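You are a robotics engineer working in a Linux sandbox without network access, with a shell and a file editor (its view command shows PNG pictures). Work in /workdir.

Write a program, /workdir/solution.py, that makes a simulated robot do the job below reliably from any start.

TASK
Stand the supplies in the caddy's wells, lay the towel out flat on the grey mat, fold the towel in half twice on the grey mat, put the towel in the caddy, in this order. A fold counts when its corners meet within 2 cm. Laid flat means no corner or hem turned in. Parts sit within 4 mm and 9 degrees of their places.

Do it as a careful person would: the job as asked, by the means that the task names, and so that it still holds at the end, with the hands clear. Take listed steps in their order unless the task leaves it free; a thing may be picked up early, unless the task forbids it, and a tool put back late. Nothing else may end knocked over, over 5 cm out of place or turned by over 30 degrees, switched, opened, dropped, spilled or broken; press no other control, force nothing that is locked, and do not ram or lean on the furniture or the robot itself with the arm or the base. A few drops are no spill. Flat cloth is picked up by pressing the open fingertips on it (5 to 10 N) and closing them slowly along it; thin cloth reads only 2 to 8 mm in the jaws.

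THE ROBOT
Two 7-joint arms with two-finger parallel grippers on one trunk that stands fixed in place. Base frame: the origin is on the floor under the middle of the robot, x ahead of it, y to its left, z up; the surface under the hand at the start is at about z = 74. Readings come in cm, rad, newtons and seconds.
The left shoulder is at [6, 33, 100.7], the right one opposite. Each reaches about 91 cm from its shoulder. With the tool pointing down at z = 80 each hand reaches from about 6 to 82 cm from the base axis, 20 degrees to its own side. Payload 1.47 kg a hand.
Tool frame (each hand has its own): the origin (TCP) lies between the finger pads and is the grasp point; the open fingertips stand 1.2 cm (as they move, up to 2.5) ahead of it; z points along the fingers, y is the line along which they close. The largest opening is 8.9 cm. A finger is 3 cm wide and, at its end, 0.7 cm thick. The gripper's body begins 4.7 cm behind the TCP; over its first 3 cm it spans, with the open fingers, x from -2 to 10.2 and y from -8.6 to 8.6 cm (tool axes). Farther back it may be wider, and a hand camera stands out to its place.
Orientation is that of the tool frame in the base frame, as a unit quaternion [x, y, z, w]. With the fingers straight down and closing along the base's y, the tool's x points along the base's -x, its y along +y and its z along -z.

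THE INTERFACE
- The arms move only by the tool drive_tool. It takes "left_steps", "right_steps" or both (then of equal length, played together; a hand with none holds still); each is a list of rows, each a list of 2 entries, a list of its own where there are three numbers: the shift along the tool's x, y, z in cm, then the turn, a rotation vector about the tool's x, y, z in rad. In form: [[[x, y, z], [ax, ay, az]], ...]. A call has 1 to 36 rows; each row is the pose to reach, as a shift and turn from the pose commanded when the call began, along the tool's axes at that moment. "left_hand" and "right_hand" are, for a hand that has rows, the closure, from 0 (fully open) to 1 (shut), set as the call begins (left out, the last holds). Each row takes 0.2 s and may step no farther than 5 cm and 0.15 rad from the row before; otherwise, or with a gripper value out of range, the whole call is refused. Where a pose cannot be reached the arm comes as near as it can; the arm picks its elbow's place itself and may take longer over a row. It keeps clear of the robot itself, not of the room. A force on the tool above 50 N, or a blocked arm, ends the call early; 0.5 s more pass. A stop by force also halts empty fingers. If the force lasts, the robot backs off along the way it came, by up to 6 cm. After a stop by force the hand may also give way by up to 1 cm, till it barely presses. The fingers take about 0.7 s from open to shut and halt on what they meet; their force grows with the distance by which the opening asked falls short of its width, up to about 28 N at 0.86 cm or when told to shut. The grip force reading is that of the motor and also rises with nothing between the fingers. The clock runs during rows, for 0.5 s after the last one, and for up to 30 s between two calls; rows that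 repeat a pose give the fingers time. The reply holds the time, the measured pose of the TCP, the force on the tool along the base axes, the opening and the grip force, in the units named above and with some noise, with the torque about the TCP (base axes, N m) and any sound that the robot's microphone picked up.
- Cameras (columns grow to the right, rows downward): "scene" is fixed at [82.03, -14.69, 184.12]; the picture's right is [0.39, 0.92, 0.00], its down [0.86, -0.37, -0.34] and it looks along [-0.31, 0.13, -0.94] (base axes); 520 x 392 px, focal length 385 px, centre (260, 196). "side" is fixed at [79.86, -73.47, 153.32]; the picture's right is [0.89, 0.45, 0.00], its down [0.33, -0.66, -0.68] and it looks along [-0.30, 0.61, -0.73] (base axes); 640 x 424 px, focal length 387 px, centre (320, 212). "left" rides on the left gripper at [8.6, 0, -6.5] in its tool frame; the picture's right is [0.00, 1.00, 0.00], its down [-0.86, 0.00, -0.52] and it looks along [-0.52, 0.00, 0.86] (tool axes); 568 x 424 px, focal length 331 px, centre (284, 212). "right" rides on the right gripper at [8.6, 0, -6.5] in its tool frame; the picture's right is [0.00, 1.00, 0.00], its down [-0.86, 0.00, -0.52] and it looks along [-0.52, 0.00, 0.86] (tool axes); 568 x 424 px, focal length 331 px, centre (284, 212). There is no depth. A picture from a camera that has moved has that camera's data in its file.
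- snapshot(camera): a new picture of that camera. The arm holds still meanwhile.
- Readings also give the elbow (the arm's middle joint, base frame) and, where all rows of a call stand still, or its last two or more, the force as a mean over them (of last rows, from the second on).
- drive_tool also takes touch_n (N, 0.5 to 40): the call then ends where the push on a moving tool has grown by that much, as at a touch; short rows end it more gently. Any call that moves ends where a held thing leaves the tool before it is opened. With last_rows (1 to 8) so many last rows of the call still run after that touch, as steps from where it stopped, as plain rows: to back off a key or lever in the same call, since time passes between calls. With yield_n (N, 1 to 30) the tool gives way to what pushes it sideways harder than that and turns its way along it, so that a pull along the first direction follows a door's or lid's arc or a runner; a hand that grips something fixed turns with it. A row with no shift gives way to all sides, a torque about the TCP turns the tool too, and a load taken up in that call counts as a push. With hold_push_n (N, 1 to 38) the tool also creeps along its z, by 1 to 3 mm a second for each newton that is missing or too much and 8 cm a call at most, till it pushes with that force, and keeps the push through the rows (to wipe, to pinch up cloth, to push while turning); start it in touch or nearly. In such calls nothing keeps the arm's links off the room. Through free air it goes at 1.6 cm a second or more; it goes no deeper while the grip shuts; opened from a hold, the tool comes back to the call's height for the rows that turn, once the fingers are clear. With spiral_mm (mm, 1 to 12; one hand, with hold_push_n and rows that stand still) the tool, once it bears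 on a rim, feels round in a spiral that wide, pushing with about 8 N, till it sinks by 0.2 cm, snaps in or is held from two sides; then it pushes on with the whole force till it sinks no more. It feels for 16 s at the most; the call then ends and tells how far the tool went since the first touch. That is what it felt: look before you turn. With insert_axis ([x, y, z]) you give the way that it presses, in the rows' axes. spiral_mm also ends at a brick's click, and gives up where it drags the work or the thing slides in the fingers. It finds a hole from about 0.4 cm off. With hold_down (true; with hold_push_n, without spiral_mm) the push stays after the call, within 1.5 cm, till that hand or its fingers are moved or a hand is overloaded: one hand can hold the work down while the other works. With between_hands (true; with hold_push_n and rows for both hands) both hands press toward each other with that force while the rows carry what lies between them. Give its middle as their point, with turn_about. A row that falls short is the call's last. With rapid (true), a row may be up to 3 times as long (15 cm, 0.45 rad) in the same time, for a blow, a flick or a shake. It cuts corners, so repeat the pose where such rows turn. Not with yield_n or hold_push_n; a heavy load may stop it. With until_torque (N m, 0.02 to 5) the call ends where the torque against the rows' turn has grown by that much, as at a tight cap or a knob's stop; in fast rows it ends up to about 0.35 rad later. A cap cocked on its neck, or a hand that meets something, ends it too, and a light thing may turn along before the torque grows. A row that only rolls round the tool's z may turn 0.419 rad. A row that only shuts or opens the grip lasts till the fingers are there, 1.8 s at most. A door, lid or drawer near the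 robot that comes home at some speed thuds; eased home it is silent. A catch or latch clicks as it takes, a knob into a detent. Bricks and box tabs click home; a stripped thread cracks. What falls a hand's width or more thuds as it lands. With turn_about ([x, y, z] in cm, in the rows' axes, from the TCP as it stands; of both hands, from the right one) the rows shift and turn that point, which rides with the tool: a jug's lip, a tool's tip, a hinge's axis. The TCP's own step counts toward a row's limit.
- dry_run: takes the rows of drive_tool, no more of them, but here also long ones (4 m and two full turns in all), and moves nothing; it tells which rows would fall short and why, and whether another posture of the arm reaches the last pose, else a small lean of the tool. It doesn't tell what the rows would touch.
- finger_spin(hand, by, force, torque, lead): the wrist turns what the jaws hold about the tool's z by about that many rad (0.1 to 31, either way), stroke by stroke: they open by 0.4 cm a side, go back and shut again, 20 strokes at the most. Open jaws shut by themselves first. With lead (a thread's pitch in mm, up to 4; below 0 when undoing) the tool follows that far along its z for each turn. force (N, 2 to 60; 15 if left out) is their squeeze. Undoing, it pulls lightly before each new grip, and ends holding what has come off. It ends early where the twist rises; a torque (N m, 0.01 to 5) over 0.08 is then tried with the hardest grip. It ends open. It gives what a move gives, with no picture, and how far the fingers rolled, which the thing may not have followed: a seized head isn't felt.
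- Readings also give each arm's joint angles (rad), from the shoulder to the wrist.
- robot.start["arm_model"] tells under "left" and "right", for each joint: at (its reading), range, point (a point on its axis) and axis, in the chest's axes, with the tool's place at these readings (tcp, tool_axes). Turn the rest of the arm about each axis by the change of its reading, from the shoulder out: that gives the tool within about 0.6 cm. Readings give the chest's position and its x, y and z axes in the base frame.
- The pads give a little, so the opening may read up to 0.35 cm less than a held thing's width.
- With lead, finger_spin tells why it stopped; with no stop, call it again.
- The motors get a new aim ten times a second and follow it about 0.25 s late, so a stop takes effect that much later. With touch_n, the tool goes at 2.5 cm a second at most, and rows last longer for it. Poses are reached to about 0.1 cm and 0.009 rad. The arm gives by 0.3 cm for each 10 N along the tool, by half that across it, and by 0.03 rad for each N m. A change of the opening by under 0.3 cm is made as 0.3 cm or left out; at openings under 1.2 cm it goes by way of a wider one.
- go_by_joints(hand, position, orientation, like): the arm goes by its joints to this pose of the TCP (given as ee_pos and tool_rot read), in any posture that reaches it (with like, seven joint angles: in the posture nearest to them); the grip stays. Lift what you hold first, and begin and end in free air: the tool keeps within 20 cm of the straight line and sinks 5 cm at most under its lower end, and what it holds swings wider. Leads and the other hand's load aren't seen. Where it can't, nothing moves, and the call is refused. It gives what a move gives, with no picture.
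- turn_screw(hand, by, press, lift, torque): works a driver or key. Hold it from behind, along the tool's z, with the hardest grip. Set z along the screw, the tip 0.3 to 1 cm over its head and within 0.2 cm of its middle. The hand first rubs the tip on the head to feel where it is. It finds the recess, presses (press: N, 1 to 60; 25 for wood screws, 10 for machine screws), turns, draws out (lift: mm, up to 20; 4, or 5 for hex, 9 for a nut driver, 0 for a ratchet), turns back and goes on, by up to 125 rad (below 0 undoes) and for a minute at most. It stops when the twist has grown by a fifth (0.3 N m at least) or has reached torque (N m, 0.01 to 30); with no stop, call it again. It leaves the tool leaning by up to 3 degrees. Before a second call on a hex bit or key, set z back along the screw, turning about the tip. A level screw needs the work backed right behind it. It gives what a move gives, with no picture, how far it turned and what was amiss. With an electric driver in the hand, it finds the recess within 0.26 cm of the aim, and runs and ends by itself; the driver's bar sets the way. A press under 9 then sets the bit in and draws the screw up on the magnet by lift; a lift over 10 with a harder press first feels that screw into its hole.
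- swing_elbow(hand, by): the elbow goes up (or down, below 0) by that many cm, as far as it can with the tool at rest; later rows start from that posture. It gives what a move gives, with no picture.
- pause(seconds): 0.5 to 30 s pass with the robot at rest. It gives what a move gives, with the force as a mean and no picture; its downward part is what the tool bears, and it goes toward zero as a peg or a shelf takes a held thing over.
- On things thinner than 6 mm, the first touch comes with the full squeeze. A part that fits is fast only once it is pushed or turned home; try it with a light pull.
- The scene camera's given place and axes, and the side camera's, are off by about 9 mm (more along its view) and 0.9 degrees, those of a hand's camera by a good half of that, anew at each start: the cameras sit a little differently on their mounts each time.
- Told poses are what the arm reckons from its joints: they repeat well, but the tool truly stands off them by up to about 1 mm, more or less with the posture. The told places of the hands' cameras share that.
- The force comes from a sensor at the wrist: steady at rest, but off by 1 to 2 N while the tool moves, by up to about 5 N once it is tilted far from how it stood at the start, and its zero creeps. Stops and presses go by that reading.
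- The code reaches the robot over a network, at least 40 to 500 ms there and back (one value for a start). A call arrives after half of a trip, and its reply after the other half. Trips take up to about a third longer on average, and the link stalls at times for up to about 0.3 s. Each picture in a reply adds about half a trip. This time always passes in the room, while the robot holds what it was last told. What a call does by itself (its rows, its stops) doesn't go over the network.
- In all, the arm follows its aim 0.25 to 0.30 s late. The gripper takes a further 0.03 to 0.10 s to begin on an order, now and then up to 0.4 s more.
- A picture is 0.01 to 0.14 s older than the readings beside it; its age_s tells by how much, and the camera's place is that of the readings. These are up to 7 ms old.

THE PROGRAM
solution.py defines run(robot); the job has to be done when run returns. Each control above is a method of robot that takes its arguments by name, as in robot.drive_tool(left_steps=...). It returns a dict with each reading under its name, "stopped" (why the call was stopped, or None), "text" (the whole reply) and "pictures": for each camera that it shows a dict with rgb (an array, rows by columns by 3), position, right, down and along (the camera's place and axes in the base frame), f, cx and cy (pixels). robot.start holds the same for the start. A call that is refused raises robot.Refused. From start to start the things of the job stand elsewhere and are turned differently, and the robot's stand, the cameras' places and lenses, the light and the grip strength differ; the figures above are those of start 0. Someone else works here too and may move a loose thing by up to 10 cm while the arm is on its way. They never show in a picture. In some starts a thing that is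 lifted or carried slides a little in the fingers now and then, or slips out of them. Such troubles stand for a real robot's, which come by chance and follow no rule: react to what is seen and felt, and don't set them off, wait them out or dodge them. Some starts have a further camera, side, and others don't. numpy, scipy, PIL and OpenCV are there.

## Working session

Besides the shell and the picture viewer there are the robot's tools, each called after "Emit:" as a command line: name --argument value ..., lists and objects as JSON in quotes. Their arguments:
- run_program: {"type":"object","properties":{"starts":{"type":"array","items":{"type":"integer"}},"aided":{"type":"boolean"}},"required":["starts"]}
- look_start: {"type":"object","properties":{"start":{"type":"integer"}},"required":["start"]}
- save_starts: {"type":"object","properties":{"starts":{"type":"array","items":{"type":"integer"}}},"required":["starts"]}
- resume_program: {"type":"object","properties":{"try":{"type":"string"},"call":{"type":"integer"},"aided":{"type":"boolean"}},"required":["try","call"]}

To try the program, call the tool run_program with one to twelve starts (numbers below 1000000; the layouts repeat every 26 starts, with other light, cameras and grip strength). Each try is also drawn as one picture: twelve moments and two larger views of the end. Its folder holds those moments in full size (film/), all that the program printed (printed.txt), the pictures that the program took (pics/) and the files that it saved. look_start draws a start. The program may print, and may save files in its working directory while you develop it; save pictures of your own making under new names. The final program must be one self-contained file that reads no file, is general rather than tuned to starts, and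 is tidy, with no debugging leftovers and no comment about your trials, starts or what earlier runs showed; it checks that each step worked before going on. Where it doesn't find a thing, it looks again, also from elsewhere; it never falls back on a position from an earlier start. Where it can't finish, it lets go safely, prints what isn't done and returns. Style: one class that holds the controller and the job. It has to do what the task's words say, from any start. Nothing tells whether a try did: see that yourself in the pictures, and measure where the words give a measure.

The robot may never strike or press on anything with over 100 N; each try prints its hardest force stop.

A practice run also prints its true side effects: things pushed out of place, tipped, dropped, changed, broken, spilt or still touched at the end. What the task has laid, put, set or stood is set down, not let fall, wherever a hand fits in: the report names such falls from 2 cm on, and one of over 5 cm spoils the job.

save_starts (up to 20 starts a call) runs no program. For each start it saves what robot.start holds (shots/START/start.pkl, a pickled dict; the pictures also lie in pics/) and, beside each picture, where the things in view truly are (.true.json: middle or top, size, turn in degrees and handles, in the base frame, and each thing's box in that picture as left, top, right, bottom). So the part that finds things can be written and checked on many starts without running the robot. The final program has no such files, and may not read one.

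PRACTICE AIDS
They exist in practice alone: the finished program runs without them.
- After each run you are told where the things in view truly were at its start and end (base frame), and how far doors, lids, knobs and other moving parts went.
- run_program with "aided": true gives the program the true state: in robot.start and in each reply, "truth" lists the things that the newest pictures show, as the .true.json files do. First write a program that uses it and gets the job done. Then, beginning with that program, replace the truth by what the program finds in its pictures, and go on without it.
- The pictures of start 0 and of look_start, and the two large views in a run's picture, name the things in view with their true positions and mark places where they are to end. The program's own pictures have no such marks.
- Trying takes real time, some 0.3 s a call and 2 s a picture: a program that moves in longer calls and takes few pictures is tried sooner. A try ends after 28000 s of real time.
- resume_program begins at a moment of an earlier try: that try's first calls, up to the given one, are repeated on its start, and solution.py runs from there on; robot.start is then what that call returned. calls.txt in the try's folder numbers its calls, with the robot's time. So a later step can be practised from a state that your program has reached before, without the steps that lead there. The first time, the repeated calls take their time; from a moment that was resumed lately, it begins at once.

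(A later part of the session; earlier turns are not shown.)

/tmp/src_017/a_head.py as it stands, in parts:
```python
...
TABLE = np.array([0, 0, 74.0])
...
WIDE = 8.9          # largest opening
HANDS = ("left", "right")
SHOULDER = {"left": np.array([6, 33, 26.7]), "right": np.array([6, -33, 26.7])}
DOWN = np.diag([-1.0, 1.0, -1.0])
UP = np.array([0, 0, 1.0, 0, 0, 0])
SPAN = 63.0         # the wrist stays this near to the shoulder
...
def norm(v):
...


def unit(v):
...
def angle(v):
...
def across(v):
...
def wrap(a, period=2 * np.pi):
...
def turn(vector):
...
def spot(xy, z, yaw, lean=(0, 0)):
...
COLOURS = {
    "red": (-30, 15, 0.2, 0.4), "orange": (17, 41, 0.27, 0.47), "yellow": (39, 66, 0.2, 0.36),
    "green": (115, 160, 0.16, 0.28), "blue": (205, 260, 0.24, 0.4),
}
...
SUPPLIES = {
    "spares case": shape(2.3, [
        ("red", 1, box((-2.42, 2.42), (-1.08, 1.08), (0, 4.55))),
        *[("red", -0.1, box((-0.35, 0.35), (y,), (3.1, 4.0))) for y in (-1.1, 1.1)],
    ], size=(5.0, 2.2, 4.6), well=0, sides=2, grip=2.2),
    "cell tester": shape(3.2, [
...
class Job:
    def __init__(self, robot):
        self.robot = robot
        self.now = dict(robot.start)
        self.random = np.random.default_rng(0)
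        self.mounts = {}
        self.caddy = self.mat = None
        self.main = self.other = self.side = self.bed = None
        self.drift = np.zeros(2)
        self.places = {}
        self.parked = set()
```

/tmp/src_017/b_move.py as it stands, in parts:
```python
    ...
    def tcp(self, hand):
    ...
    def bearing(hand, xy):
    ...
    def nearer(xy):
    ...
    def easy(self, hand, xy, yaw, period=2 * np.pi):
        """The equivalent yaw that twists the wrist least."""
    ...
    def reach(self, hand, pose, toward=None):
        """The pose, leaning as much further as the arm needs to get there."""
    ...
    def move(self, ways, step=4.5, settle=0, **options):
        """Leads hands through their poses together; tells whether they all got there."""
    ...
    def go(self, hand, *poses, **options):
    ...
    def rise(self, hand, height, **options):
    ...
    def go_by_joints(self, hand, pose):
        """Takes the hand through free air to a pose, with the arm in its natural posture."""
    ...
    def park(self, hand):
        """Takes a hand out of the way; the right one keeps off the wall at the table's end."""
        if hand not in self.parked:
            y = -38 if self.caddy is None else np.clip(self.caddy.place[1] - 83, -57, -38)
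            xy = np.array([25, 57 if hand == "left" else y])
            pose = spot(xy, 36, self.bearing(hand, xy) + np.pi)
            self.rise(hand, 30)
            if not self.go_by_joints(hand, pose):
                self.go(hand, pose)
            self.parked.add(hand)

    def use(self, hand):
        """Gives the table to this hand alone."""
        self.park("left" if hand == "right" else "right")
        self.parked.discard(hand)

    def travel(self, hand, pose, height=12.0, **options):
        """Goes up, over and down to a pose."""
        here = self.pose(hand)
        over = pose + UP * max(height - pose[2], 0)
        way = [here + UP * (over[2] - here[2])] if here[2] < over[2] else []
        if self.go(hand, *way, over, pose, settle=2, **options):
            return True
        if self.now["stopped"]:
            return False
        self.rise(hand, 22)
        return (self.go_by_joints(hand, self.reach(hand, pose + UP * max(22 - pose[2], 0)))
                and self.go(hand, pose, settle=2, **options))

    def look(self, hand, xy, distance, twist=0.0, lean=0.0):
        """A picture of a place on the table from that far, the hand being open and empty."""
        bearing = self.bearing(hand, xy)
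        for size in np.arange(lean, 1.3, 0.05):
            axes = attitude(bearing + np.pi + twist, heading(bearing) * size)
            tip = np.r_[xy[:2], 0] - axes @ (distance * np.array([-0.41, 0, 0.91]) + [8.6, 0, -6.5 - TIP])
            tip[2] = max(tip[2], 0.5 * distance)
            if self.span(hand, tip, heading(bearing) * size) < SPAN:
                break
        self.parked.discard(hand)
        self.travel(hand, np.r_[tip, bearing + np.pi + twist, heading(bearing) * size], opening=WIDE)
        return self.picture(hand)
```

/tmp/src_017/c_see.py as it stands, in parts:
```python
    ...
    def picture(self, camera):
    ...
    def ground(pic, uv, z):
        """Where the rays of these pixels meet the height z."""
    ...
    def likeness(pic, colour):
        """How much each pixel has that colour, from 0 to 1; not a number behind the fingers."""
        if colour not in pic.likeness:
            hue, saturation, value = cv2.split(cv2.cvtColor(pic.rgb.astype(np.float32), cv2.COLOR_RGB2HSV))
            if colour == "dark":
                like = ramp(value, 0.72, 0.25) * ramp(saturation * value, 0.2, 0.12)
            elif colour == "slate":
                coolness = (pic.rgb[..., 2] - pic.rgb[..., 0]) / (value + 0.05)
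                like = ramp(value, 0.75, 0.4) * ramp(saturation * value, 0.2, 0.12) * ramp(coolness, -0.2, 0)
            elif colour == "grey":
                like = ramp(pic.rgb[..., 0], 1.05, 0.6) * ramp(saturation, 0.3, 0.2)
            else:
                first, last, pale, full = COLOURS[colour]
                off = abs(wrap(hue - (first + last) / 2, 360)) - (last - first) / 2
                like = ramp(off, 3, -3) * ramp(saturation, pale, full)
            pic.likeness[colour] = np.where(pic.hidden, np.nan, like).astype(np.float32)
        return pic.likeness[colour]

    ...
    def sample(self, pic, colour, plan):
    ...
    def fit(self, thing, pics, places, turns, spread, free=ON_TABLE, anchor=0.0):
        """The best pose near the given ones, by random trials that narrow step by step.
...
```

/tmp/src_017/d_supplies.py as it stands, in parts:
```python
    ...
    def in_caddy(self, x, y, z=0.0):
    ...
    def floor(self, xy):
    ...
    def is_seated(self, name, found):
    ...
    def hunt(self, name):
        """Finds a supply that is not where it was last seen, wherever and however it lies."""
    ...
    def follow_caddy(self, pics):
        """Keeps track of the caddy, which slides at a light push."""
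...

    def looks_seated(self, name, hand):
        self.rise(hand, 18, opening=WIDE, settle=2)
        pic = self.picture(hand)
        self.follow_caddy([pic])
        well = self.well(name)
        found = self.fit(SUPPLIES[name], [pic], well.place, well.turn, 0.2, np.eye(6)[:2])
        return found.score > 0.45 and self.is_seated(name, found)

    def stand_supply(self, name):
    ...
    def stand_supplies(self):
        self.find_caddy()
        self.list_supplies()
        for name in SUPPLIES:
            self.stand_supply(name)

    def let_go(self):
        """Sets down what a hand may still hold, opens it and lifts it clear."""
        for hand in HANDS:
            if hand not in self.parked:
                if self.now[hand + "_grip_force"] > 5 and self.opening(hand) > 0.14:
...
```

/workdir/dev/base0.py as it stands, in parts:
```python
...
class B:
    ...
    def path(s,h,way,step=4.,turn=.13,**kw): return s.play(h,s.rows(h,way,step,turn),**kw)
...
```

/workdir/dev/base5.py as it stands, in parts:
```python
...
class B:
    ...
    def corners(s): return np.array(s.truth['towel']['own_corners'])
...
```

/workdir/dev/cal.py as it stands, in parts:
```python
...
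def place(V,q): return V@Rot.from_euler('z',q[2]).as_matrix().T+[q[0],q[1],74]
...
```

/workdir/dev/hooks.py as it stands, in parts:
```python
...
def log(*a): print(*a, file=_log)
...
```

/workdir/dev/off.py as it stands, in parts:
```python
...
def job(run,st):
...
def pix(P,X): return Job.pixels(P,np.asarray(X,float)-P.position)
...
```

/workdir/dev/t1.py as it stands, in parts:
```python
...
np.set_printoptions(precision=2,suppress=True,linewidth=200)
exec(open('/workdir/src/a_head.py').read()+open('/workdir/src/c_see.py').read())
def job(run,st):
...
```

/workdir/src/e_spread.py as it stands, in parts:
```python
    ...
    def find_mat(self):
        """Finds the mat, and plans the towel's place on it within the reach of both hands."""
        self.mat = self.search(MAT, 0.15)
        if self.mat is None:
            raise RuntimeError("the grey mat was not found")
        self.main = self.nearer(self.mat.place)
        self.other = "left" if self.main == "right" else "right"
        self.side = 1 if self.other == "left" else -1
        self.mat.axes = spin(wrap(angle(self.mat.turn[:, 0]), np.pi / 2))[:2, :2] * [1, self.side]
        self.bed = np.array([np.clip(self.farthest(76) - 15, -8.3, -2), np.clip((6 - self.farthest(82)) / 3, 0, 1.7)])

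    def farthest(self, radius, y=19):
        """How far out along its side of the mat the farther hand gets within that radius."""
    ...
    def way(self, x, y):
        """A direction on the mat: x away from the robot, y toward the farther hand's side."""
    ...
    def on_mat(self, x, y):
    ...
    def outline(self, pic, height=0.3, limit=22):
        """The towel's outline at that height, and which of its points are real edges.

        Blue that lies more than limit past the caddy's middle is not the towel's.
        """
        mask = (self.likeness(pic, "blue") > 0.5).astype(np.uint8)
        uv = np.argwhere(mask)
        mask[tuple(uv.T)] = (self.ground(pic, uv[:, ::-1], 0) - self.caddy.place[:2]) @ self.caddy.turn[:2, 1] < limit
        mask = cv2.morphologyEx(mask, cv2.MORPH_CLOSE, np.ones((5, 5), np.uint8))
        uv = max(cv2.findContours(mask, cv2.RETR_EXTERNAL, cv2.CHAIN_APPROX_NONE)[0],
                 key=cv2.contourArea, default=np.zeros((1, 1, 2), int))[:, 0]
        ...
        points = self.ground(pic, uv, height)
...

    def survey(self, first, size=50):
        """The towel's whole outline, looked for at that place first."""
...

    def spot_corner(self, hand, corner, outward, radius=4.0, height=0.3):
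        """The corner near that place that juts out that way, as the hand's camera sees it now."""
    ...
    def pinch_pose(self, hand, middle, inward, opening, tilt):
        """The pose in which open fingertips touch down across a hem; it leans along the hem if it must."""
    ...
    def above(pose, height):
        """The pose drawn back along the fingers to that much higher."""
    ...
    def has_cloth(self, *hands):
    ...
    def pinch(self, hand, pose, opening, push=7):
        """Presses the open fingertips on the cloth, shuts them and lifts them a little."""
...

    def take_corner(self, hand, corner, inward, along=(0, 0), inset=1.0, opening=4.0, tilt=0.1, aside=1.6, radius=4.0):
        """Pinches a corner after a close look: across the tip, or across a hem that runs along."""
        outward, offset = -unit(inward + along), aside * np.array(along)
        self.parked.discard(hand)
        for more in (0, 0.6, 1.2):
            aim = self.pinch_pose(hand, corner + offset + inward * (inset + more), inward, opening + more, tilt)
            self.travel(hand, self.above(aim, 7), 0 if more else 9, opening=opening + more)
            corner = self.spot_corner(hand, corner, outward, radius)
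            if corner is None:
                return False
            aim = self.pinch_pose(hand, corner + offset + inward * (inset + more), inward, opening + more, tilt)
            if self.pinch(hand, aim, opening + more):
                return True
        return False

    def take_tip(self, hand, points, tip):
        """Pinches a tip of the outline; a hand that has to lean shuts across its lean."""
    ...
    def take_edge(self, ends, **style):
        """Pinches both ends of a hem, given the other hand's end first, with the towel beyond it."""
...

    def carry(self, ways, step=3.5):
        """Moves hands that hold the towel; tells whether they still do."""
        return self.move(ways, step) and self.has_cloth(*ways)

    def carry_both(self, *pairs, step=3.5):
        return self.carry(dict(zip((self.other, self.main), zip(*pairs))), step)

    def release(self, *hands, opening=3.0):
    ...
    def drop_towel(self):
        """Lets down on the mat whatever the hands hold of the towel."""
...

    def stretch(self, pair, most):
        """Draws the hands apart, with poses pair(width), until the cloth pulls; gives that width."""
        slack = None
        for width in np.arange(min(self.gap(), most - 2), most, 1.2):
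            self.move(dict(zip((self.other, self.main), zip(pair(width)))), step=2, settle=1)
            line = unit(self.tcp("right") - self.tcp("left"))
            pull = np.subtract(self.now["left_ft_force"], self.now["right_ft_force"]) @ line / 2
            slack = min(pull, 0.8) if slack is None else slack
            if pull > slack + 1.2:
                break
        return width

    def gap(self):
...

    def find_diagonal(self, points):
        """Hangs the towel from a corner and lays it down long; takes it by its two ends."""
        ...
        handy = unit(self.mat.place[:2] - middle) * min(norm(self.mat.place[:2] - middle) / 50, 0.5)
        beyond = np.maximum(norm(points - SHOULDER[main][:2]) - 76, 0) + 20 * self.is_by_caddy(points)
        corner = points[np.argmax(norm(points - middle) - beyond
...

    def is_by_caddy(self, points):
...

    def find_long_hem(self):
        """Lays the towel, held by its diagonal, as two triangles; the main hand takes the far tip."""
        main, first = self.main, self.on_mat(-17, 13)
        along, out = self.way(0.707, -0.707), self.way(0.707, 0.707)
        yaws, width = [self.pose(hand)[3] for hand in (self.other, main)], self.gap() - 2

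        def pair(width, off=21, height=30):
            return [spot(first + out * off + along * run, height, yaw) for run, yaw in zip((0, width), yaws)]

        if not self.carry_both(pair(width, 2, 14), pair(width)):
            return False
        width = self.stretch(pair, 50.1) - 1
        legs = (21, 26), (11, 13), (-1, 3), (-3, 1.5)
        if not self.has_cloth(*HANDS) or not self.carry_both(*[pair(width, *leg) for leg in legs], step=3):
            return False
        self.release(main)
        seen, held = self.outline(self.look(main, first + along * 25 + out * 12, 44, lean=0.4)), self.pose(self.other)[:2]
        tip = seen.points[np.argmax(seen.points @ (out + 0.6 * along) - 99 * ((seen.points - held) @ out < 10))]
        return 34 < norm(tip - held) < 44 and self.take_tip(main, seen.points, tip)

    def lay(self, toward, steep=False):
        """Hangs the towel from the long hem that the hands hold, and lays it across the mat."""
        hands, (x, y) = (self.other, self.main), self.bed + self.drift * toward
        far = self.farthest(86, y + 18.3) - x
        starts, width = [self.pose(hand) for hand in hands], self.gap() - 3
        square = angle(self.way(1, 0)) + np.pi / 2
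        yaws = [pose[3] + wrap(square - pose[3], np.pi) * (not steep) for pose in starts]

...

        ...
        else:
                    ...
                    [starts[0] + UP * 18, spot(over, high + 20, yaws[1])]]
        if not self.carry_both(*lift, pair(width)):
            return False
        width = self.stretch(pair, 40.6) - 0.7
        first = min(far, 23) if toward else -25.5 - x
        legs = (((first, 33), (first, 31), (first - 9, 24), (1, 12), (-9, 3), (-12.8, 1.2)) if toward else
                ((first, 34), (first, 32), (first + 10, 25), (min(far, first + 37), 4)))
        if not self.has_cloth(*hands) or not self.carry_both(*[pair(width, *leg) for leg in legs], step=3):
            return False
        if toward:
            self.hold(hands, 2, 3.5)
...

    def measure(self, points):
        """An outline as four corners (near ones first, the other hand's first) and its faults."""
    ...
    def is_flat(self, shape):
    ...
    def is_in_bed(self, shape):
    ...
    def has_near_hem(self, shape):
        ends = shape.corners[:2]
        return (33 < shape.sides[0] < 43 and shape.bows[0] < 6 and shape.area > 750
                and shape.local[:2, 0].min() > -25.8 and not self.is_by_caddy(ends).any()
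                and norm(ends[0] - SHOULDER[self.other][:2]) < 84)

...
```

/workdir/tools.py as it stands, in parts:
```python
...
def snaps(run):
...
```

Emit:
run_program --starts '[4]' --aided true

```text
start 4: the program ran to its end; ended at 31 s after 37 calls; force stops 0; side effects: none; picture: runs/019_start4/film.png
truly, at the start (base frame, cm): receiver battery middle [51.9, 15.3, 76.8], turned 88.0 degrees; shaft oiler middle [34.5, 15.3, 78.1], turned -85.0 degrees; spares case middle [60.3, 6.3, 76.3], turned 66.0 degrees; grease pot middle [45.4, 13.5, 76.3], turned -109.0 degrees; cell tester middle [67.3, 11.6, 77.2], turned -161.0 degrees; towel middle [65.1, -12.9, 76.4], its own corners [[68.7, -5.7, 74.3], [58.6, -10.6, 74.4], [56.5, -23.7, 74.4], [71.7, -6.3, 76.7]], 22% lying open; grey mat top [49.0, -44.2, 74.0], turned 90.0 degrees; caddy top [39.5, -9.6, 74.4], turned 90.0 degrees; propeller nozzle middle [36.5, 64.0, 75.8], turned -90.0 degrees; spinner nut middle [33.5, 51.0, 75.2], turned -90.0 degrees; knurled nut middle [33.5, 45.0, 74.9], turned -90.0 degrees; chipped propeller middle [33.5, 38.0, 75.3], turned -90.0 degrees; pond caddy middle [39.5, -6.2, 75.5], turned -90.0 degrees; knurled nut middle [33.5, 31.0, 74.9], turned -90.0 degrees; scrap tray middle [50.5, 31.0, 75.5], turned -90.0 degrees; leaflet middle [75.4, 48.0, 87.3], turned -90.0 degrees
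truly, at the end (base frame, cm): receiver battery middle [51.9, 15.3, 76.8], turned 88.0 degrees; shaft oiler middle [34.5, 15.3, 78.1], turned -85.0 degrees; spares case middle [60.3, 6.3, 76.3], turned 66.0 degrees; grease pot middle [45.4, 13.5, 76.3], turned -109.0 degrees; cell tester middle [67.3, 11.6, 77.2], turned -161.0 degrees; towel middle [65.1, -12.9, 76.4], its own corners [[68.7, -5.7, 74.3], [58.6, -10.6, 74.4], [56.5, -23.7, 74.4], [71.7, -6.3, 76.7]], 22% lying open; grey mat top [49.0, -44.2, 74.0], turned 90.0 degrees; caddy top [39.5, -9.6, 74.4], turned 90.0 degrees; pond caddy middle [39.5, -6.2, 75.5], turned -90.0 degrees
[ 0.6  0.9  1.   0.9 -0.7  1.6 -0.3]
-15 ['all', 'all', 'all']
-25 ['16.5 uld meet the other arm', '21.0 uld meet the other arm', 'all']
-35 ["21.0  meet the robot's body", '33.0 uld meet the other arm', 'all']
-40 ["19.5  meet the robot's body", '34.5 uld meet the other arm', 'all']
True [ 1.   0.7  0.   0.9 -0.   1.4 -0.5]
-15 ['all', 'all', 'all']
-25 ['16.5 uld meet the other arm', '21.0 uld meet the other arm', 'all']
-35 ["21.0  meet the robot's body", '33.0 uld meet the other arm', 'all']
-40 ["19.5  meet the robot's body", '34.5 uld meet the other arm', 'all']
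True [ 20.08 -24.94  11.96   1.57  -0.     0.  ] [ 1.3  0.5  0.1  1.6 -0.   1.  -0.2] [11.22, 15.11, 123.88] []
False [ 25.49 -27.76  11.92   1.57  -0.     0.  ] [ 1.2  0.7  0.1  1.4 -0.   1.1 -0.3] [13.5, 12.31, 120.8] ['(row 1: the arm would meet the other arm; short by 2.3 cm and 0.0 rad)']
False [ 25.49 -27.76  11.93   1.57  -0.     0.  ] [ 1.2  0.7  0.1  1.4 -0.   1.1 -0.3] [13.5, 12.31, 120.79] ['(row 1: the arm would meet the other arm; short by 2.3 cm and 0.0 rad)']
30.6
```

```bash
cd /workdir; for r in runs/016_start* runs/018_start*; do echo $r $(grep -o "wall=[0-9]*" $r/log.txt | tail -1) $(grep -o " t=[0-9]*" $r/log.txt | tail -1); done; nproc; for r in runs/018_start*; do echo $r; grep -h "hold_push_n" $r/log.txt | grep "o=0" | awk '{h=$2; s=$0; sub(/.* q \[ */,"",s); split(s,a," "); q=a[3]<0?-a[3]:a[3]; n[h]++; if(q>1.5)w[h]++; if(q>2.3)v[h]++} END{for(h in n) printf "%s n=%d >1.5:%d >2.3:%d  ",h,n[h],w[h],v[h]; print ""}'; done; python3 - <<'E'
import sys; sys.path.insert(0,'/workdir')
from tools import *
S=snaps('018_start13'); print(S[-1]['truth']['towel']); print(S[-1]['truth'].keys())
print(S[-1]['truth']['caddy'])
E
```

```text
runs/016_start0 wall=325 t=242
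runs/016_start13 wall=298 t=227
runs/016_start17 wall=283 t=230
runs/016_start20 wall=249 t=198
runs/016_start25 wall=251 t=190
runs/016_start5 wall=397 t=283
runs/018_start0 wall=5941 t=1601
runs/018_start13 wall=2425 t=728
runs/018_start2 wall=2869 t=950
runs/018_start20 wall=1722 t=543
runs/018_start24 wall=5162 t=1642
runs/018_start4 wall=4208 t=1273
runs/018_start5 wall=2074 t=648
runs/018_start7 wall=9339 t=2176
2
runs/018_start0
l n=19 >1.5:5 >2.3:0  r n=32 >1.5:1 >2.3:0  
runs/018_start13
l n=20 >1.5:0 >2.3:0  r n=6 >1.5:1 >2.3:0  
runs/018_start2
l n=12 >1.5:1 >2.3:1  r n=14 >1.5:0 >2.3:0  
runs/018_start20
l n=5 >1.5:4 >2.3:1  r n=15 >1.5:3 >2.3:2  
runs/018_start24
l n=42 >1.5:9 >2.3:3  r n=12 >1.5:2 >2.3:0  
runs/018_start4
l n=11 >1.5:9 >2.3:4  r n=36 >1.5:6 >2.3:4  
runs/018_start5
l n=8 >1.5:1 >2.3:0  r n=12 >1.5:2 >2.3:0  
runs/018_start7
l n=25 >1.5:4 >2.3:0  r n=53 >1.5:27 >2.3:0  
{'name': 'towel', 'centre': [54.3, 31.9, 75.9], 'corners': [[44.4, 28.7, 74.4], [49.5, 18.3, 75.6], [67.0, 37.7, 74.3], [56.6, 43.9, 76.0]], 'top_z': 80.2, 'own_corners': [[66.1, 39.7, 74.8], [67.0, 37.7, 74.3], [56.9, 23.8, 74.3], [65.3, 38.6, 74.3]], 'lies_open': 0.28}
dict_keys(['receiver battery', 'shaft oiler', 'spares case', 'grease pot', 'cell tester', 'towel', 'grey mat', 'caddy', 'teal t-shirt', 'knurled nut', 'pond caddy', 'folded teal t-shirt', 'scrap tray'])
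{'name': 'caddy', 'top': [39.5, 50.4, 74.4], 'size': [20.0, 24.4], 'yaw': 90.0}
```

```bash
cd /workdir && for r in runs/018_start*; do echo "== $r"; cut -c1-200 $r/printed.txt | head -14; done
```

```text
== runs/018_start0
23 S 100 t=188 [ 1.39 -0.61]
 f1 [-1.   0.7  0.9] [-0.3  1.3  0.5] [40.4 16.  40.8 14.7]
 f2 2 -1.1,0.5,0.9 -0.4,-0.6,1.4 0.1,-2.4,1.8 R3.1 [20.9 16.3 20.7 15.8]
  edge 0.68 hang R4.5 -> -1.1,16.0,0.3 -0.4,15.9,0.7 0.2,13.9,1.3 R16.0
  diag 1.03 hang R4.6 -> 7.7,21.0,0.5 9.4,21.2,1.2 9.7,18.6,0.8 R23.2
  tip 0.73 hang R12.6 -> 8.3,10.0,0.3 9.2,10.5,0.9 10.3,7.3,0.3 R14.0
26 drop 33 drop 36 S 81 drop 42 drop 45 S! drop 28 drop 33 S 47 drop 62 drop 45 S 100 T 99 A 100 t=1409 [0.03 0.24]
 f1 [-0.1  0.7  0.6] [0.4 0.7 1.1] [39.9 16.2 40.5 15.7]
 f2 0 -0.2,-0.1,1.0 0.1,-0.4,1.5 -0.5,-1.8,2.1 R1.9 [20.1 16.2 20.5 16. ]
  diag 1.08 hang R1.9 -> 0.5,0.5,0.7 0.0,1.4,1.3 0.1,-0.2,2.3 R1.6
  tip 0.73 hang R9.8 -> 18.6,3.7,0.3 18.6,4.5,0.8 18.9,2.5,1.6 R19.1
  edge 0.68 hang R19.1 -> 18.6,4.5,0.3 19.1,5.9,0.7 19.8,4.8,1.5 R20.4
[] t=1601
== runs/018_start13
23 S 53 S 85 T 99 t=328 [ 0.75 -1.5 ]
 f1 [0.  0.3 0.7] [0.1 1.  0.8] [39.8 15.6 40.1 15.5]
 f2 1 0.0,0.0,0.9 -1.3,1.8,1.6 -0.5,-0.2,3.3 R2.2 [20.  14.8 21.1 16.1]
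  diag 1.25 hang R9.5 -> 21.9,13.2,0.3 21.6,15.1,1.7 22.1,14.4,2.3 R26.4
  tip 0.64 hang R23.8 -> 16.6,17.1,0.9 22.8,15.7,0.4 23.9,14.4,1.0 R27.9
  edge 0.55 hang R23.8 -> 16.4,17.5,1.2 22.7,15.7,0.4 24.3,15.2,1.2 R28.7
29 S 100 t=585 [0.96 0.36]
 f1 [-0.6  0.9  0.4] [0.1 0.9 0.3] [40.  15.4 40.8 15.5]
 f2 2 -0.5,0.4,0.8 -0.9,1.2,1.3 -0.5,-0.5,2.0 R1.7 [19.7 15.2 21.2 16.1]
  tip 0.81 hang R1.4 -> -0.1,1.1,0.7 0.1,1.9,1.3 0.5,0.2,2.0 R1.9
  edge 0.72 hang R3.6 -> -1.0,15.7,0.3 -0.7,16.0,0.9 0.0,15.3,1.2 R16.0
  diag 0.87 hang R8.3 -> 8.4,14.8,0.3 9.2,15.9,0.8 10.1,13.9,0.3 R18.4
[] t=728
== runs/018_start2
22 S 97 T 100 t=267 [ 1.45 -0.8 ]
 f1 [-0.3  0.1  1. ] [0.4 0.9 0.3] [40.2 15.6 40.5 15.1]
 f2 0 -0.4,0.0,0.9 -0.3,0.0,1.5 -0.8,-1.3,2.1 R1.5 [19.6 16.3 20.6 15.7]
  edge 1.52 hang R6.2 -> -2.3,14.5,0.3 -2.7,16.1,0.3 -2.7,15.2,1.3 R16.3
  diag 0.95 hang R5.1 -> 6.3,14.7,0.3 7.5,17.6,0.3 7.8,16.3,0.8 R19.1
  tip 0.42 hang R20.5 -> 8.7,14.3,0.3 8.2,19.5,0.9 9.3,18.6,0.3 R21.2
29 drop 32 drop 33 S 94 T 100 t=735 [ 2.23 -0.45]
 f1 [-0.8  0.3  0.9] [-0.6  1.2  1.3] [40.7 15.6 40.6 14.7]
 f2 1 -1.0,-0.8,0.9 -1.4,-0.5,1.4 -0.2,-3.1,2.6 R3.1 [20.1 16.4 21.3 15.7]
  diag 0.84 hang R2.8 -> 0.8,-2.2,0.7 0.2,-1.3,1.5 1.2,-3.2,1.6 R3.4
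  tip 0.72 hang R3.3 -> 0.8,-2.6,0.6 0.3,-1.5,1.3 1.5,-3.6,2.0 R3.9
  edge 0.72 hang R5.9 -> 1.6,-2.1,1.0 0.2,-2.2,1.6 -0.5,-23.6,1.1 R23.6
[] t=950
== runs/018_start20
22 drop 41 S 99 T 100 drop 100 T 100 t=375 [-0.1   0.63]
 f1 [0.1 0.4 1.2] [0.3 1.  0.6] [40.6 15.5 40.5 15.5]
 f2 2 0.0,-0.3,1.0 -0.4,0.2,1.5 -0.9,-1.7,2.3 R2.0 [19.5 16.1 21.1 15.7]
  edge 1.56 hang R4.4 -> -2.6,18.3,0.3 -2.5,19.4,0.6 -2.6,17.4,1.7 R19.6
  diag 1.04 hang R7.0 -> 14.0,9.6,0.7 15.9,10.6,1.3 16.4,8.3,0.7 R19.1
  tip 0.47 hang R19.6 -> 14.3,4.6,0.3 17.0,9.6,0.3 17.8,6.4,0.3 R19.5
['short', 'short', 'short', 'short'] t=543
== runs/018_start24
23 S 100 T 100 t=243 [ 1.71 -0.61]
 f1 [-0.3  0.4  0.9] [0.  0.6 0.8] [40.6 15.5 40.4 15.9]
 f2 1 -0.3,0.3,1.0 -1.0,1.0,1.3 -1.2,0.3,2.0 R1.4 [19.4 16.1 21.  16.5]
  diag 1.01 hang R3.3 -> 10.5,11.0,1.1 10.2,11.6,1.2 12.5,9.8,3.7 R15.9
  tip 0.92 hang R11.0 -> 9.9,9.5,0.4 7.8,10.4,1.4 11.1,8.8,1.3 R14.2
  edge 1.08 hang R11.0 -> 10.0,7.2,0.3 6.9,9.7,1.3 10.2,8.9,0.9 R13.5
28 drop 28 drop 33 drop 38 drop 45 drop 39 drop 40 drop 58 S 43 drop 55 drop 59 S 48 drop 32 drop 42 S! drop 21 S 88 T 100 t=1480 [0.8  1.34]
 f1 [0.2 0.3 0.6] [0.2 0.6 1.4] [40.3 15.8 40.1 15.7]
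 f2 2 0.1,0.2,0.9 -1.2,0.1,1.5 -1.4,-2.0,2.1 R2.7 [20.2 15.6 20.9 16.2]
  tip 0.85 hang R1.2 -> 0.0,0.6,1.2 -1.7,1.0,1.7 -1.6,-1.2,2.3 R2.4
  edge 1.01 hang R3.8 -> -0.7,1.5,0.7 -2.5,1.6,1.4 -2.1,-0.9,2.2 R3.0
  diag 1.04 hang R3.4 -> 0.5,2.9,0.6 -0.9,3.8,2.2 -1.2,2.5,3.8 R3.9
[] t=1642
== runs/018_start4
22 S 83 T 100 t=231 [ 1.98 -0.9 ]
 f1 [-0.7  0.6  0.9] [-0.1  1.3  0.9] [40.3 15.5 40.7 15.1]
 f2 0 -0.8,0.2,1.0 -0.6,-0.5,1.5 -0.3,-1.6,2.1 R1.9 [20.2 16.4 20.3 15.8]
  tip 0.68 hang R2.0 -> 15.4,14.2,0.3 16.1,13.6,0.9 16.6,12.5,1.7 R21.1
  edge 0.59 hang R10.6 -> 12.1,13.7,0.3 13.3,13.4,0.8 14.0,13.0,1.5 R19.1
  diag 1.08 hang R9.7 -> 17.3,10.9,0.5 20.5,12.1,0.6 20.7,12.0,1.7 R23.9
27 drop 35 drop 34 drop 57 drop 43 S! drop 33 drop 35 drop 44 S 58 drop 22 drop 49 S 95 T 99 t=1123 [ 1.35 -0.42]
 f1 [-0.6  0.4  0.7] [-0.1  1.1  0.7] [40.2 15.5 40.1 15. ]
 f2 1 -0.9,-0.1,0.9 -0.8,-0.2,1.6 -0.9,-2.0,2.1 R2.2 [20.  16.4 20.2 15.7]
  edge 1.27 hang R3.8 -> -3.4,18.4,0.3 -3.0,18.7,0.9 -2.4,17.0,1.4 R18.9
  diag 1.08 hang R5.7 -> 14.5,6.7,0.3 15.5,8.5,0.3 15.9,6.6,0.7 R17.7
  tip 0.73 hang R21.0 -> 16.2,3.7,0.3 18.3,8.5,0.3 18.5,6.2,1.5 R20.2
['short', 'short', 'short', 'short', 'short', 'short', 'short', 'short', 'short', 'short', 'short', 'short', 'short'] t=1273
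== runs/018_start5
23 S 84 S 55 S 87 T 100 t=464 [ 1.65 -0.41]
 f1 [-0.6  0.5  1. ] [-0.1  1.1  0.4] [40.5 15.8 40.8 15. ]
 f2 1 -0.6,-0.2,0.9 -1.3,3.1,0.4 -0.9,1.2,1.8 R3.4 [20.1 16.4 21.9 15.7]
  diag 0.79 hang R2.3 -> 0.4,-0.4,1.7 0.5,3.2,0.7 0.6,2.1,2.5 R3.6
  tip 0.43 hang R20.7 -> -0.5,2.3,0.6 -2.3,10.8,0.5 -0.1,10.3,0.3 R11.0
  edge 0.29 hang R11.8 -> -0.5,2.4,0.5 -7.2,-6.8,2.0 -0.2,10.6,0.3 R18.8
[] t=648
== runs/018_start7
Traceback (most recent call last):
  File "solution.py", line 1194, in run
    flat=j.spread(pts); print(*out,f't={j.now["t"]:.0f}',flat.local.mean(0)-j.bed); out.clear()
  File "solution.py", line 1140, in w
    try: r = f(s, *a, **kw)
             ~^^^^^^^^^^^^^
  File "solution.py", line 1041, in spread
    raise RuntimeError("the towel does not lie flat on the mat")
RuntimeError: the towel does not lie flat on the mat
```

```bash
cd /workdir && cat > /tmp/teal.py <<'E'
exec(open('/workdir/dev/off.py').read())
for st in (0,2,4,5,7,13,20,24):
    J,S,T=job('018',st); sh=None; H=[]; 
    for p in S:
        if 'teal t-shirt' in p['truth']: sh=p['truth']['teal t-shirt']; break
    c=np.array(sh['centre'])-TABLE
    fp=[]; hits=[]
    for i,p in enumerate(S[:70]):
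        if 'P' not in p or i<8: continue
        P=p['P']; h,s,v=cv2.split(cv2.cvtColor(P.rgb.astype(np.float32),cv2.COLOR_RGB2HSV))
        u=pix(P,c[None])[0].astype(int)
        if 10<u[0]<558 and 10<u[1]<414 and not P.hidden[u[1],u[0]]: H.append([h[u[1],u[0]],s[u[1],u[0]],v[u[1],u[0]]])
        COLOURS['teal']=(165,197,0.3,0.45)
        m=cv2.erode((J.likeness(P,'teal')>0.5).astype(np.uint8),np.ones((5,5),np.uint8))
        xy=J.ground(P,np.argwhere(m[::4,::4])[:,::-1]*4,1)
        d=xy-J.mat.place[:2]
        bad=(abs(d[:,0])<27)&(d[:,1]>-22.5)&(d[:,1]<45)
        if bad.any(): fp.append((i,int(bad.sum()),d[bad].mean(0).round()))
        g=(abs(d[:,0])<20)&(d[:,1]<-20)
        if g.any(): hits.append(d[g,1].max())
    print(st,np.percentile(H,[10,50,90],axis=0).T.round(2).tolist(),fp[:5],np.percentile(hits,[50,100]))
E
python3 /tmp/teal.py
```

```text
0 [[182.66, 185.25, 187.81], [0.43, 0.48, 0.54], [0.35, 0.42, 0.46]] [(23, 69, array([ -1., -22.]))] [-23.98 -21.94]
2 [[183.35, 184.01, 185.45], [0.45, 0.46, 0.51], [0.37, 0.41, 0.44]] [(27, 158, array([ -0., -22.])), (59, 6, array([  1., -22.])), (64, 103, array([ -0., -22.]))] [-23.92 -21.19]
4 [[184.34, 184.71, 185.83], [0.49, 0.5, 0.53], [0.34, 0.4, 0.55]] [(23, 54, array([  3., -22.])), (28, 133, array([  1., -22.])), (46, 1, array([  1., -22.])), (55, 8, array([  1., -22.])), (57, 2, array([  1., -22.]))] [-22.9  -21.54]
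5 [[184.18, 184.57, 184.97], [0.48, 0.53, 0.56], [0.41, 0.55, 0.6]] [] [-23.71 -23.45]
7 [[172.7, 184.81, 185.92], [0.01, 0.45, 0.52], [0.39, 0.45, 1.03]] [(49, 26, array([ -0., -22.])), (56, 31, array([  0., -21.])), (57, 17, array([-15., -22.])), (58, 26, array([-12., -22.])), (60, 1470, array([-12., -20.]))] [-23.59 -20.  ]
13 [[181.06, 183.19, 184.61], [0.45, 0.5, 0.53], [0.36, 0.37, 0.38]] [] [-23.6  -23.24]
20 [[184.83, 185.28, 185.87], [0.49, 0.53, 0.54], [0.36, 0.39, 0.41]] [(41, 43, array([  2., -22.]))] [-23.89 -22.1 ]
24 [[183.52, 184.49, 184.98], [0.49, 0.52, 0.54], [0.33, 0.35, 0.38]] [] [-24.35 -23.08]
```

```bash
cd /workdir && cp -r src /tmp/src_018 && python3 - <<'E'
import re
def sub(f,a,b,n=1):
    s=open(f).read(); assert s.count(a)>=1,(f,a); open(f,'w').write(s.replace(a,b) if n==0 else s.replace(a,b,n))
A,B,C,D,E='src/a_head.py','src/b_move.py','src/c_see.py','src/d_supplies.py','src/e_spread.py'
sub(A,'''"green": (115, 160, 0.16, 0.28), "blue"''','''"green": (115, 160, 0.16, 0.28), "teal": (168, 197, 0.3, 0.45), "blue"''')
sub(A,'''        self.drift = np.zeros(2)
''','''        self.drift = np.zeros(2)
        self.foreign = np.zeros((0, 2))
''')
sub(A,'''        self.parked = set()
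''','''        self.parked = set()
        self.done = 0
''')
sub(A,'''HANDS = ("left", "right")
''','''HANDS = ("left", "right")
STEPS = ("standing the supplies in the wells", "laying the towel flat on the mat",
         "folding the towel twice", "putting the towel in the caddy")
''')
sub(B,'''            self.rise(hand, 30)
            if not''','''            if not self.rise(hand, 30):
                self.go(hand, self.pose(hand) + [6, 0, 6, 0, 0, 0])
                self.rise(hand, 30)
            if not''')
sub(B,'''        self.park("left" if hand == "right" else "right")
        self.parked.discard(hand)
''','''        self.park("left" if hand == "right" else "right")
''')
sub(B,'''        here = self.pose(hand)
        over =''','''        self.parked.discard(hand)
        here = self.pose(hand)
        over =''')
sub(B,'''    def look(self, hand''','''    def hover(self, hand, pose, opening):
        """Brings an empty hand to a pose over cloth, with room in its joints for what follows."""
        if hand in self.parked or abs(self.now[hand + "_joint angles"][2]) > 1.8:
            self.rise(hand, 20)
            self.go_by_joints(hand, self.reach(hand, pose + UP * 16))
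        return self.travel(hand, pose, 9, opening=opening)

    def look(self, hand''')
sub(B,'''        self.parked.discard(hand)
        self.travel(hand, np.r_[tip''','''        self.travel(hand, np.r_[tip''')
sub(C,'''            elif colour == "grey":''','''            elif colour == "crease":
                shade = np.log(pic.rgb.sum(2) + 0.05)
                like = np.hypot(cv2.Sobel(shade, -1, 1, 0), cv2.Sobel(shade, -1, 0, 1))
                like /= np.percentile(np.append(like[Job.likeness(pic, "blue") > 0.5], 1), 50) + 1e-6
            elif colour == "grey":''')
sub(D,'''    def looks_seated(self, name, hand):
        self.rise(hand, 18, opening=WIDE, settle=2)
        pic = self.picture(hand)
        self.follow_caddy([pic])
        well = self.well(name)
        found = self.fit(SUPPLIES[name], [pic], well.place, well.turn, 0.2, np.eye(6)[:2])
        return found.score > 0.45 and self.is_seated(name, found)
''','''    def shows_seated(self, name, pic, enough):
        well = self.well(name)
        found = self.fit(SUPPLIES[name], [pic], well.place, well.turn, 0.2, np.eye(6)[:2])
        return found.score > enough and self.is_seated(name, found)

    def looks_seated(self, name, hand):
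        self.rise(hand, 18, opening=WIDE, settle=2)
        pic = self.picture(hand)
        self.follow_caddy([pic])
        return self.shows_seated(name, pic, 0.45)

    def look_at_caddy(self):
        """A picture across the bin toward the wells."""
        xy = self.in_caddy(0, 1)
        hand = self.nearer(xy)
        self.use(hand)
        twist = wrap(angle(self.caddy.turn[:, 1]) - self.bearing(hand, xy) - np.pi)
        pic = self.look(hand, xy, 38, np.clip(twist, -2, 2))
        self.follow_caddy([pic])
        return pic

    def empty_wells(self, pic):
        return [name for name in SUPPLIES if not self.shows_seated(name, pic, 0.25)]
''')
sub(D,'''        for name in SUPPLIES:
            self.stand_supply(name)

''','''        for name in SUPPLIES:
            self.stand_supply(name)
        for name in self.empty_wells(self.look_at_caddy()):
            self.hunt(name)
            self.stand_supply(name)

''')
E
python3 - <<'E'
s=open('/workdir/src/e_spread.py').read()
def sub(a,b):
    global s
    assert s.count(a)==1,a
    s=s.replace(a,b)
def replace_def(name,new):
    global s
    i=s.index(f'    def {name}(')
    j=min([k for k in (s.find('\n    def ',i+1),s.find('\n    @',i+1),s.find('\n    # ---',i+1)) if k>0],default=len(s)-1)
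    s=s[:i]+new+s[j+1:] if not new else s[:i]+new+s[j:]
sub('''        self.bed = np.array([np.clip(self.farthest(76) - 15, -8.3, -2), np.clip((6 - self.farthest(82)) / 3, 0, 1.7)])
''','''        self.bed = np.clip([self.farthest(79) - 15, (6 - self.farthest(86)) / 3], [-8.3, 0], [-2, 1.7])
''')
sub('''        mask = (self.likeness(pic, "blue") > 0.5).astype(np.uint8)
''','''        teal = cv2.erode((self.likeness(pic, "teal") > 0.5).astype(np.uint8), np.ones((5, 5), np.uint8))
        self.foreign = self.ground(pic, 5 * np.argwhere(teal[::5, ::5])[:, ::-1], 2)
        mask = (self.likeness(pic, "blue") > 0.5).astype(np.uint8)
''')
sub('''    def survey(self''','''    def is_crowded(self, points, room=3.0):
        """Which points are too near the caddy or the other cloth for a pinch."""
        by_caddy = (abs((points - self.caddy.place[:2]) @ self.caddy.turn[:2, :2]) < [14.5, 15]).all(1)
        return by_caddy | (norm(points[:, None] - self.foreign) < room).any(1)

    def survey(self''')
replace_def('is_by_caddy','')
replace_def('take_corner','''    def take_corner(self, hand, corner, inward, along=(0, 0), inset=1.0, opening=4.0, tilt=0.1, aside=1.6, radius=4.0):
        """Pinches a corner after a close look: across the tip, or across a hem that runs along."""
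        outward = -unit(inward + along)
        for more in (0, 0.6, 1.2):
            offset = aside * np.array(along) + (inset + more) * inward
            aim = self.pinch_pose(hand, corner + offset, inward, opening + more, tilt)
            if not self.hover(hand, self.above(aim, 7), opening + more):
                return False
            corner = self.spot_corner(hand, corner, outward, radius)
            if corner is None or self.is_crowded((corner + offset)[None])[0]:
                return False
            if self.pinch(hand, self.pinch_pose(hand, corner + offset, inward, opening + more, tilt), opening + more):
                return True
        return False
''')
replace_def('stretch','''    def stretch(self, pair, most):
        """Draws the hands apart, with poses pair(width), until the cloth pulls; gives that width, or 0."""
        slack = None
        for width in np.arange(min(self.gap(), most - 4), most, 1.2):
            self.move(dict(zip((self.other, self.main), zip(pair(width)))), step=2, settle=1)
            line = unit(self.tcp("right") - self.tcp("left"))
            pull = np.subtract(self.now["left_ft_force"], self.now["right_ft_force"]) @ line / 2
            slack = min(pull, 0.8) if slack is None else slack
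            if pull > slack + 1.2:
                return width * self.has_cloth(*HANDS)
        return 0
''')
replace_def('find_diagonal','''    def take_heap(self, points):
        """The main hand takes the towel by a tip that juts out, or else by its middle."""
        main, middle = self.main, points.mean(0)
        free = points[~self.is_crowded(points, 5)]
        self.use(main)
        if np.ptp(np.vstack([free, middle]), axis=0).max() < 4 or self.floor(middle):
            aim = self.reach(main, spot(middle, 2, self.bearing(main, middle) + np.pi))
            return self.hover(main, aim + UP * 12, 5) and self.pinch(main, aim, 5)
        handy = unit(self.mat.place[:2] - middle) * min(norm(self.mat.place[:2] - middle) / 50, 0.5)
        merit = (norm(free - middle) - np.maximum(norm(free - SHOULDER[main][:2]) - 76, 0)
                 + (free - middle) @ (handy + self.random.normal(0, 0.1, 2)))
        return self.take_tip(main, points, free[np.argmax(merit)])

    def lay_long(self, first, along):
        """Hangs the towel from the main hand and draws it down in a line that ends at first."""
        main, pose = self.main, self.pose(self.main)
        yaw = self.easy(main, first, angle(along) + np.pi / 2, np.pi)
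        far = max(run for run in range(30, 59) if run == 30 or norm(first + along * run - SHOULDER[main][:2]) < 82)
        up = [spot(pose, 14, pose[3]), spot((pose[:2] + self.on_mat(12, 0)) / 2, 38, pose[3]), spot(first + along * far, 54, yaw)]
        down = [spot(first + along * run, height, yaw) for run, height in ((far, 51), (min(far, 48), 45), (21, 21), (2, 4), (0, 2))]
        if not self.carry({main: up}, settle=8) or not self.carry({main: down}):
            return False
        self.release(main)
        return True

    def find_diagonal(self, points):
        """Takes the towel by two opposite corners: whatever hangs lowest from a hand is a corner."""
        first, along = self.on_mat(-17, 13), self.way(0.707, -0.707)
        held = self.take_heap(points)
        for _ in range(3):
            if not held or not self.lay_long(first, along):
                return False
            points = self.survey(first + along * 24, 58)
            tip = points[np.argmax(norm(points - first))]
            end = points[np.argmax(norm(points - tip))]
            held = self.take_tip(self.main, points, tip)
            if held and norm(tip - end) > 46:
                return self.take_tip(self.other, points, end)
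        return False

    def hem_line(self, pic, start, end):
        """How clearly a long hem shows between two corners; one under another flap doesn't."""
        marks = start + np.linspace(0.25, 0.85, 25)[:, None, None] * (end - start)
        marks = marks + np.linspace(-1.2, 1.2, 17)[:, None] * across(unit(end - start))
        lines = np.nan_to_num(self.sample(pic, "crease", (marks - pic.position[:2]) / (pic.position[2] - 0.7)))
        return np.percentile(lines.max(1), 20) * (34 < norm(end - start) < 44)
''')
replace_def('find_long_hem','''    def find_long_hem(self):
        """Lays the towel, held by its diagonal, as two triangles; takes and lays the top one's long hem."""
        main, other, first = self.main, self.other, self.on_mat(-17, 13)
        along, out = self.way(0.707, -0.707), self.way(0.707, 0.707)
        yaws, width = [self.pose(hand)[3] for hand in (other, main)], self.gap() - 2

        def pair(width, off=21, height=30):
            return [spot(first + out * off + along * run, height, yaw) for run, yaw in zip((0, width), yaws)]

        width = self.carry_both(pair(width, 2, 14), pair(width)) and self.stretch(pair, 52)
        legs = (21, 26), (11, 13), (-1, 3), (-3, 1.5)
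        if not width or not self.carry_both(*[pair(width - 1, *leg) for leg in legs], step=3):
            return False
        self.release(main)
        pic, held = self.look(main, first + along * 25 + out * 12, 44, lean=0.4), self.pose(other)[:2]
        points = self.outline(pic).points
        flaps = -99 * ((points - held) @ out < 10)
        far, near = (points[np.argmax(points @ (out + share * along) + flaps)] for share in (0.6, -0.6))
        end = points[np.argmax(points @ (along - 0.3 * out))]
        far_line, near_line = self.hem_line(pic, held, far), self.hem_line(pic, end, near)
        if near_line > max(far_line, 2) and norm(near - SHOULDER[other][:2]) < 84:
            if not self.take_tip(main, points, end):
                return False
            self.release(other)
            return self.take_tip(other, points, near) and self.lay(False)
        return far_line > 0 and self.take_tip(main, points, far) and self.lay(False, True)
''')
sub('''    def carry(self, ways, step=3.5):
        """Moves hands that hold the towel; tells whether they still do."""
        return self.move(ways, step) and''','''    def carry(self, ways, step=3.5, settle=0):
        """Moves hands that hold the towel; tells whether they still do."""
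        return self.move(ways, step, settle) and''')
sub('''    def carry_both(self, *pairs, step=3.5):
        return self.carry(dict(zip((self.other, self.main), zip(*pairs))), step)''','''    def carry_both(self, *pairs, **pace):
        return self.carry(dict(zip((self.other, self.main), zip(*pairs))), **pace)''')
s=s.replace('y + 18.3','y + 18.7')
sub('''        if not self.carry_both(*lift, pair(width)):
            return False
        width = self.stretch(pair, 40.6) - 0.7
        first = min(far, 23) if toward else -25.5 - x
        legs = (((first, 33), (first, 31), (first - 9, 24), (1, 12), (-9, 3), (-12.8, 1.2)) if toward else
                ((first, 34), (first, 32), (first + 10, 25), (min(far, first + 37), 4)))
        if not self.has_cloth(*hands) or not self.carry_both(*[pair(width, *leg) for leg in legs], step=3):
            return False
''','''        width = self.carry_both(*lift, pair(width)) and self.stretch(pair, 42)
        first = min(far, 22) if toward else -25.5 - x
        legs = (((first, 31), (first - 9, 24), (0, 12), (-10, 3), (-14, 1.2)) if toward else
                ((first, 32), (first + 10, 25), (min(far, first + 37), 4)))
        if not (width and self.carry_both(pair(width - 0.7, first, 34), step=3, settle=4)
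                and self.carry_both(*[pair(width - 0.7, *leg) for leg in legs], step=3)):
            return False
''')
sub('shape.area > 750','shape.area > 900')
sub('not self.is_by_caddy(ends).any()','not self.is_crowded(ends).any()')
replace_def('spread','''    def smooth(self):
        """Lays the towel anew by its near hem until it lies flat in its place; gives its shape, or None.

        The hem that trails in a lay comes out straight, so laying toward and away take turns.
        """
        toward = False
        for _ in range(6):
            shape = self.measure(self.survey(self.on_mat(*self.bed)))
            flat = self.is_flat(shape)
            if flat and self.is_in_bed(shape):
                return shape
            if flat and toward:
                self.drift = np.clip(self.drift + 0.6 * (self.bed - shape.local.mean(0)), -2, 2)
            toward = flat or not toward
            if not (self.has_near_hem(shape) and self.take_edge(shape.corners[:2], inset=0.9, opening=3.4)
                    and self.lay(toward)):
                break
        return None

    def spread(self, xy):
        """Lays the towel, last seen at that place, out flat on the mat; gives its shape."""
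        for _ in range(8):
            flat = self.find_diagonal(self.survey(xy)) and self.find_long_hem() and self.smooth()
            if flat:
                return flat
            self.drop_towel()
            xy = self.on_mat(*self.bed)
        raise RuntimeError("the towel does not come to lie flat")
''')
open('/workdir/src/e_spread.py','w').write(s)
E
grep -n "parked.discard" src/*.py
```

```text
src/b_move.py:127:        self.parked.discard(hand)
src/d_supplies.py:35:        self.parked.discard("right")
```

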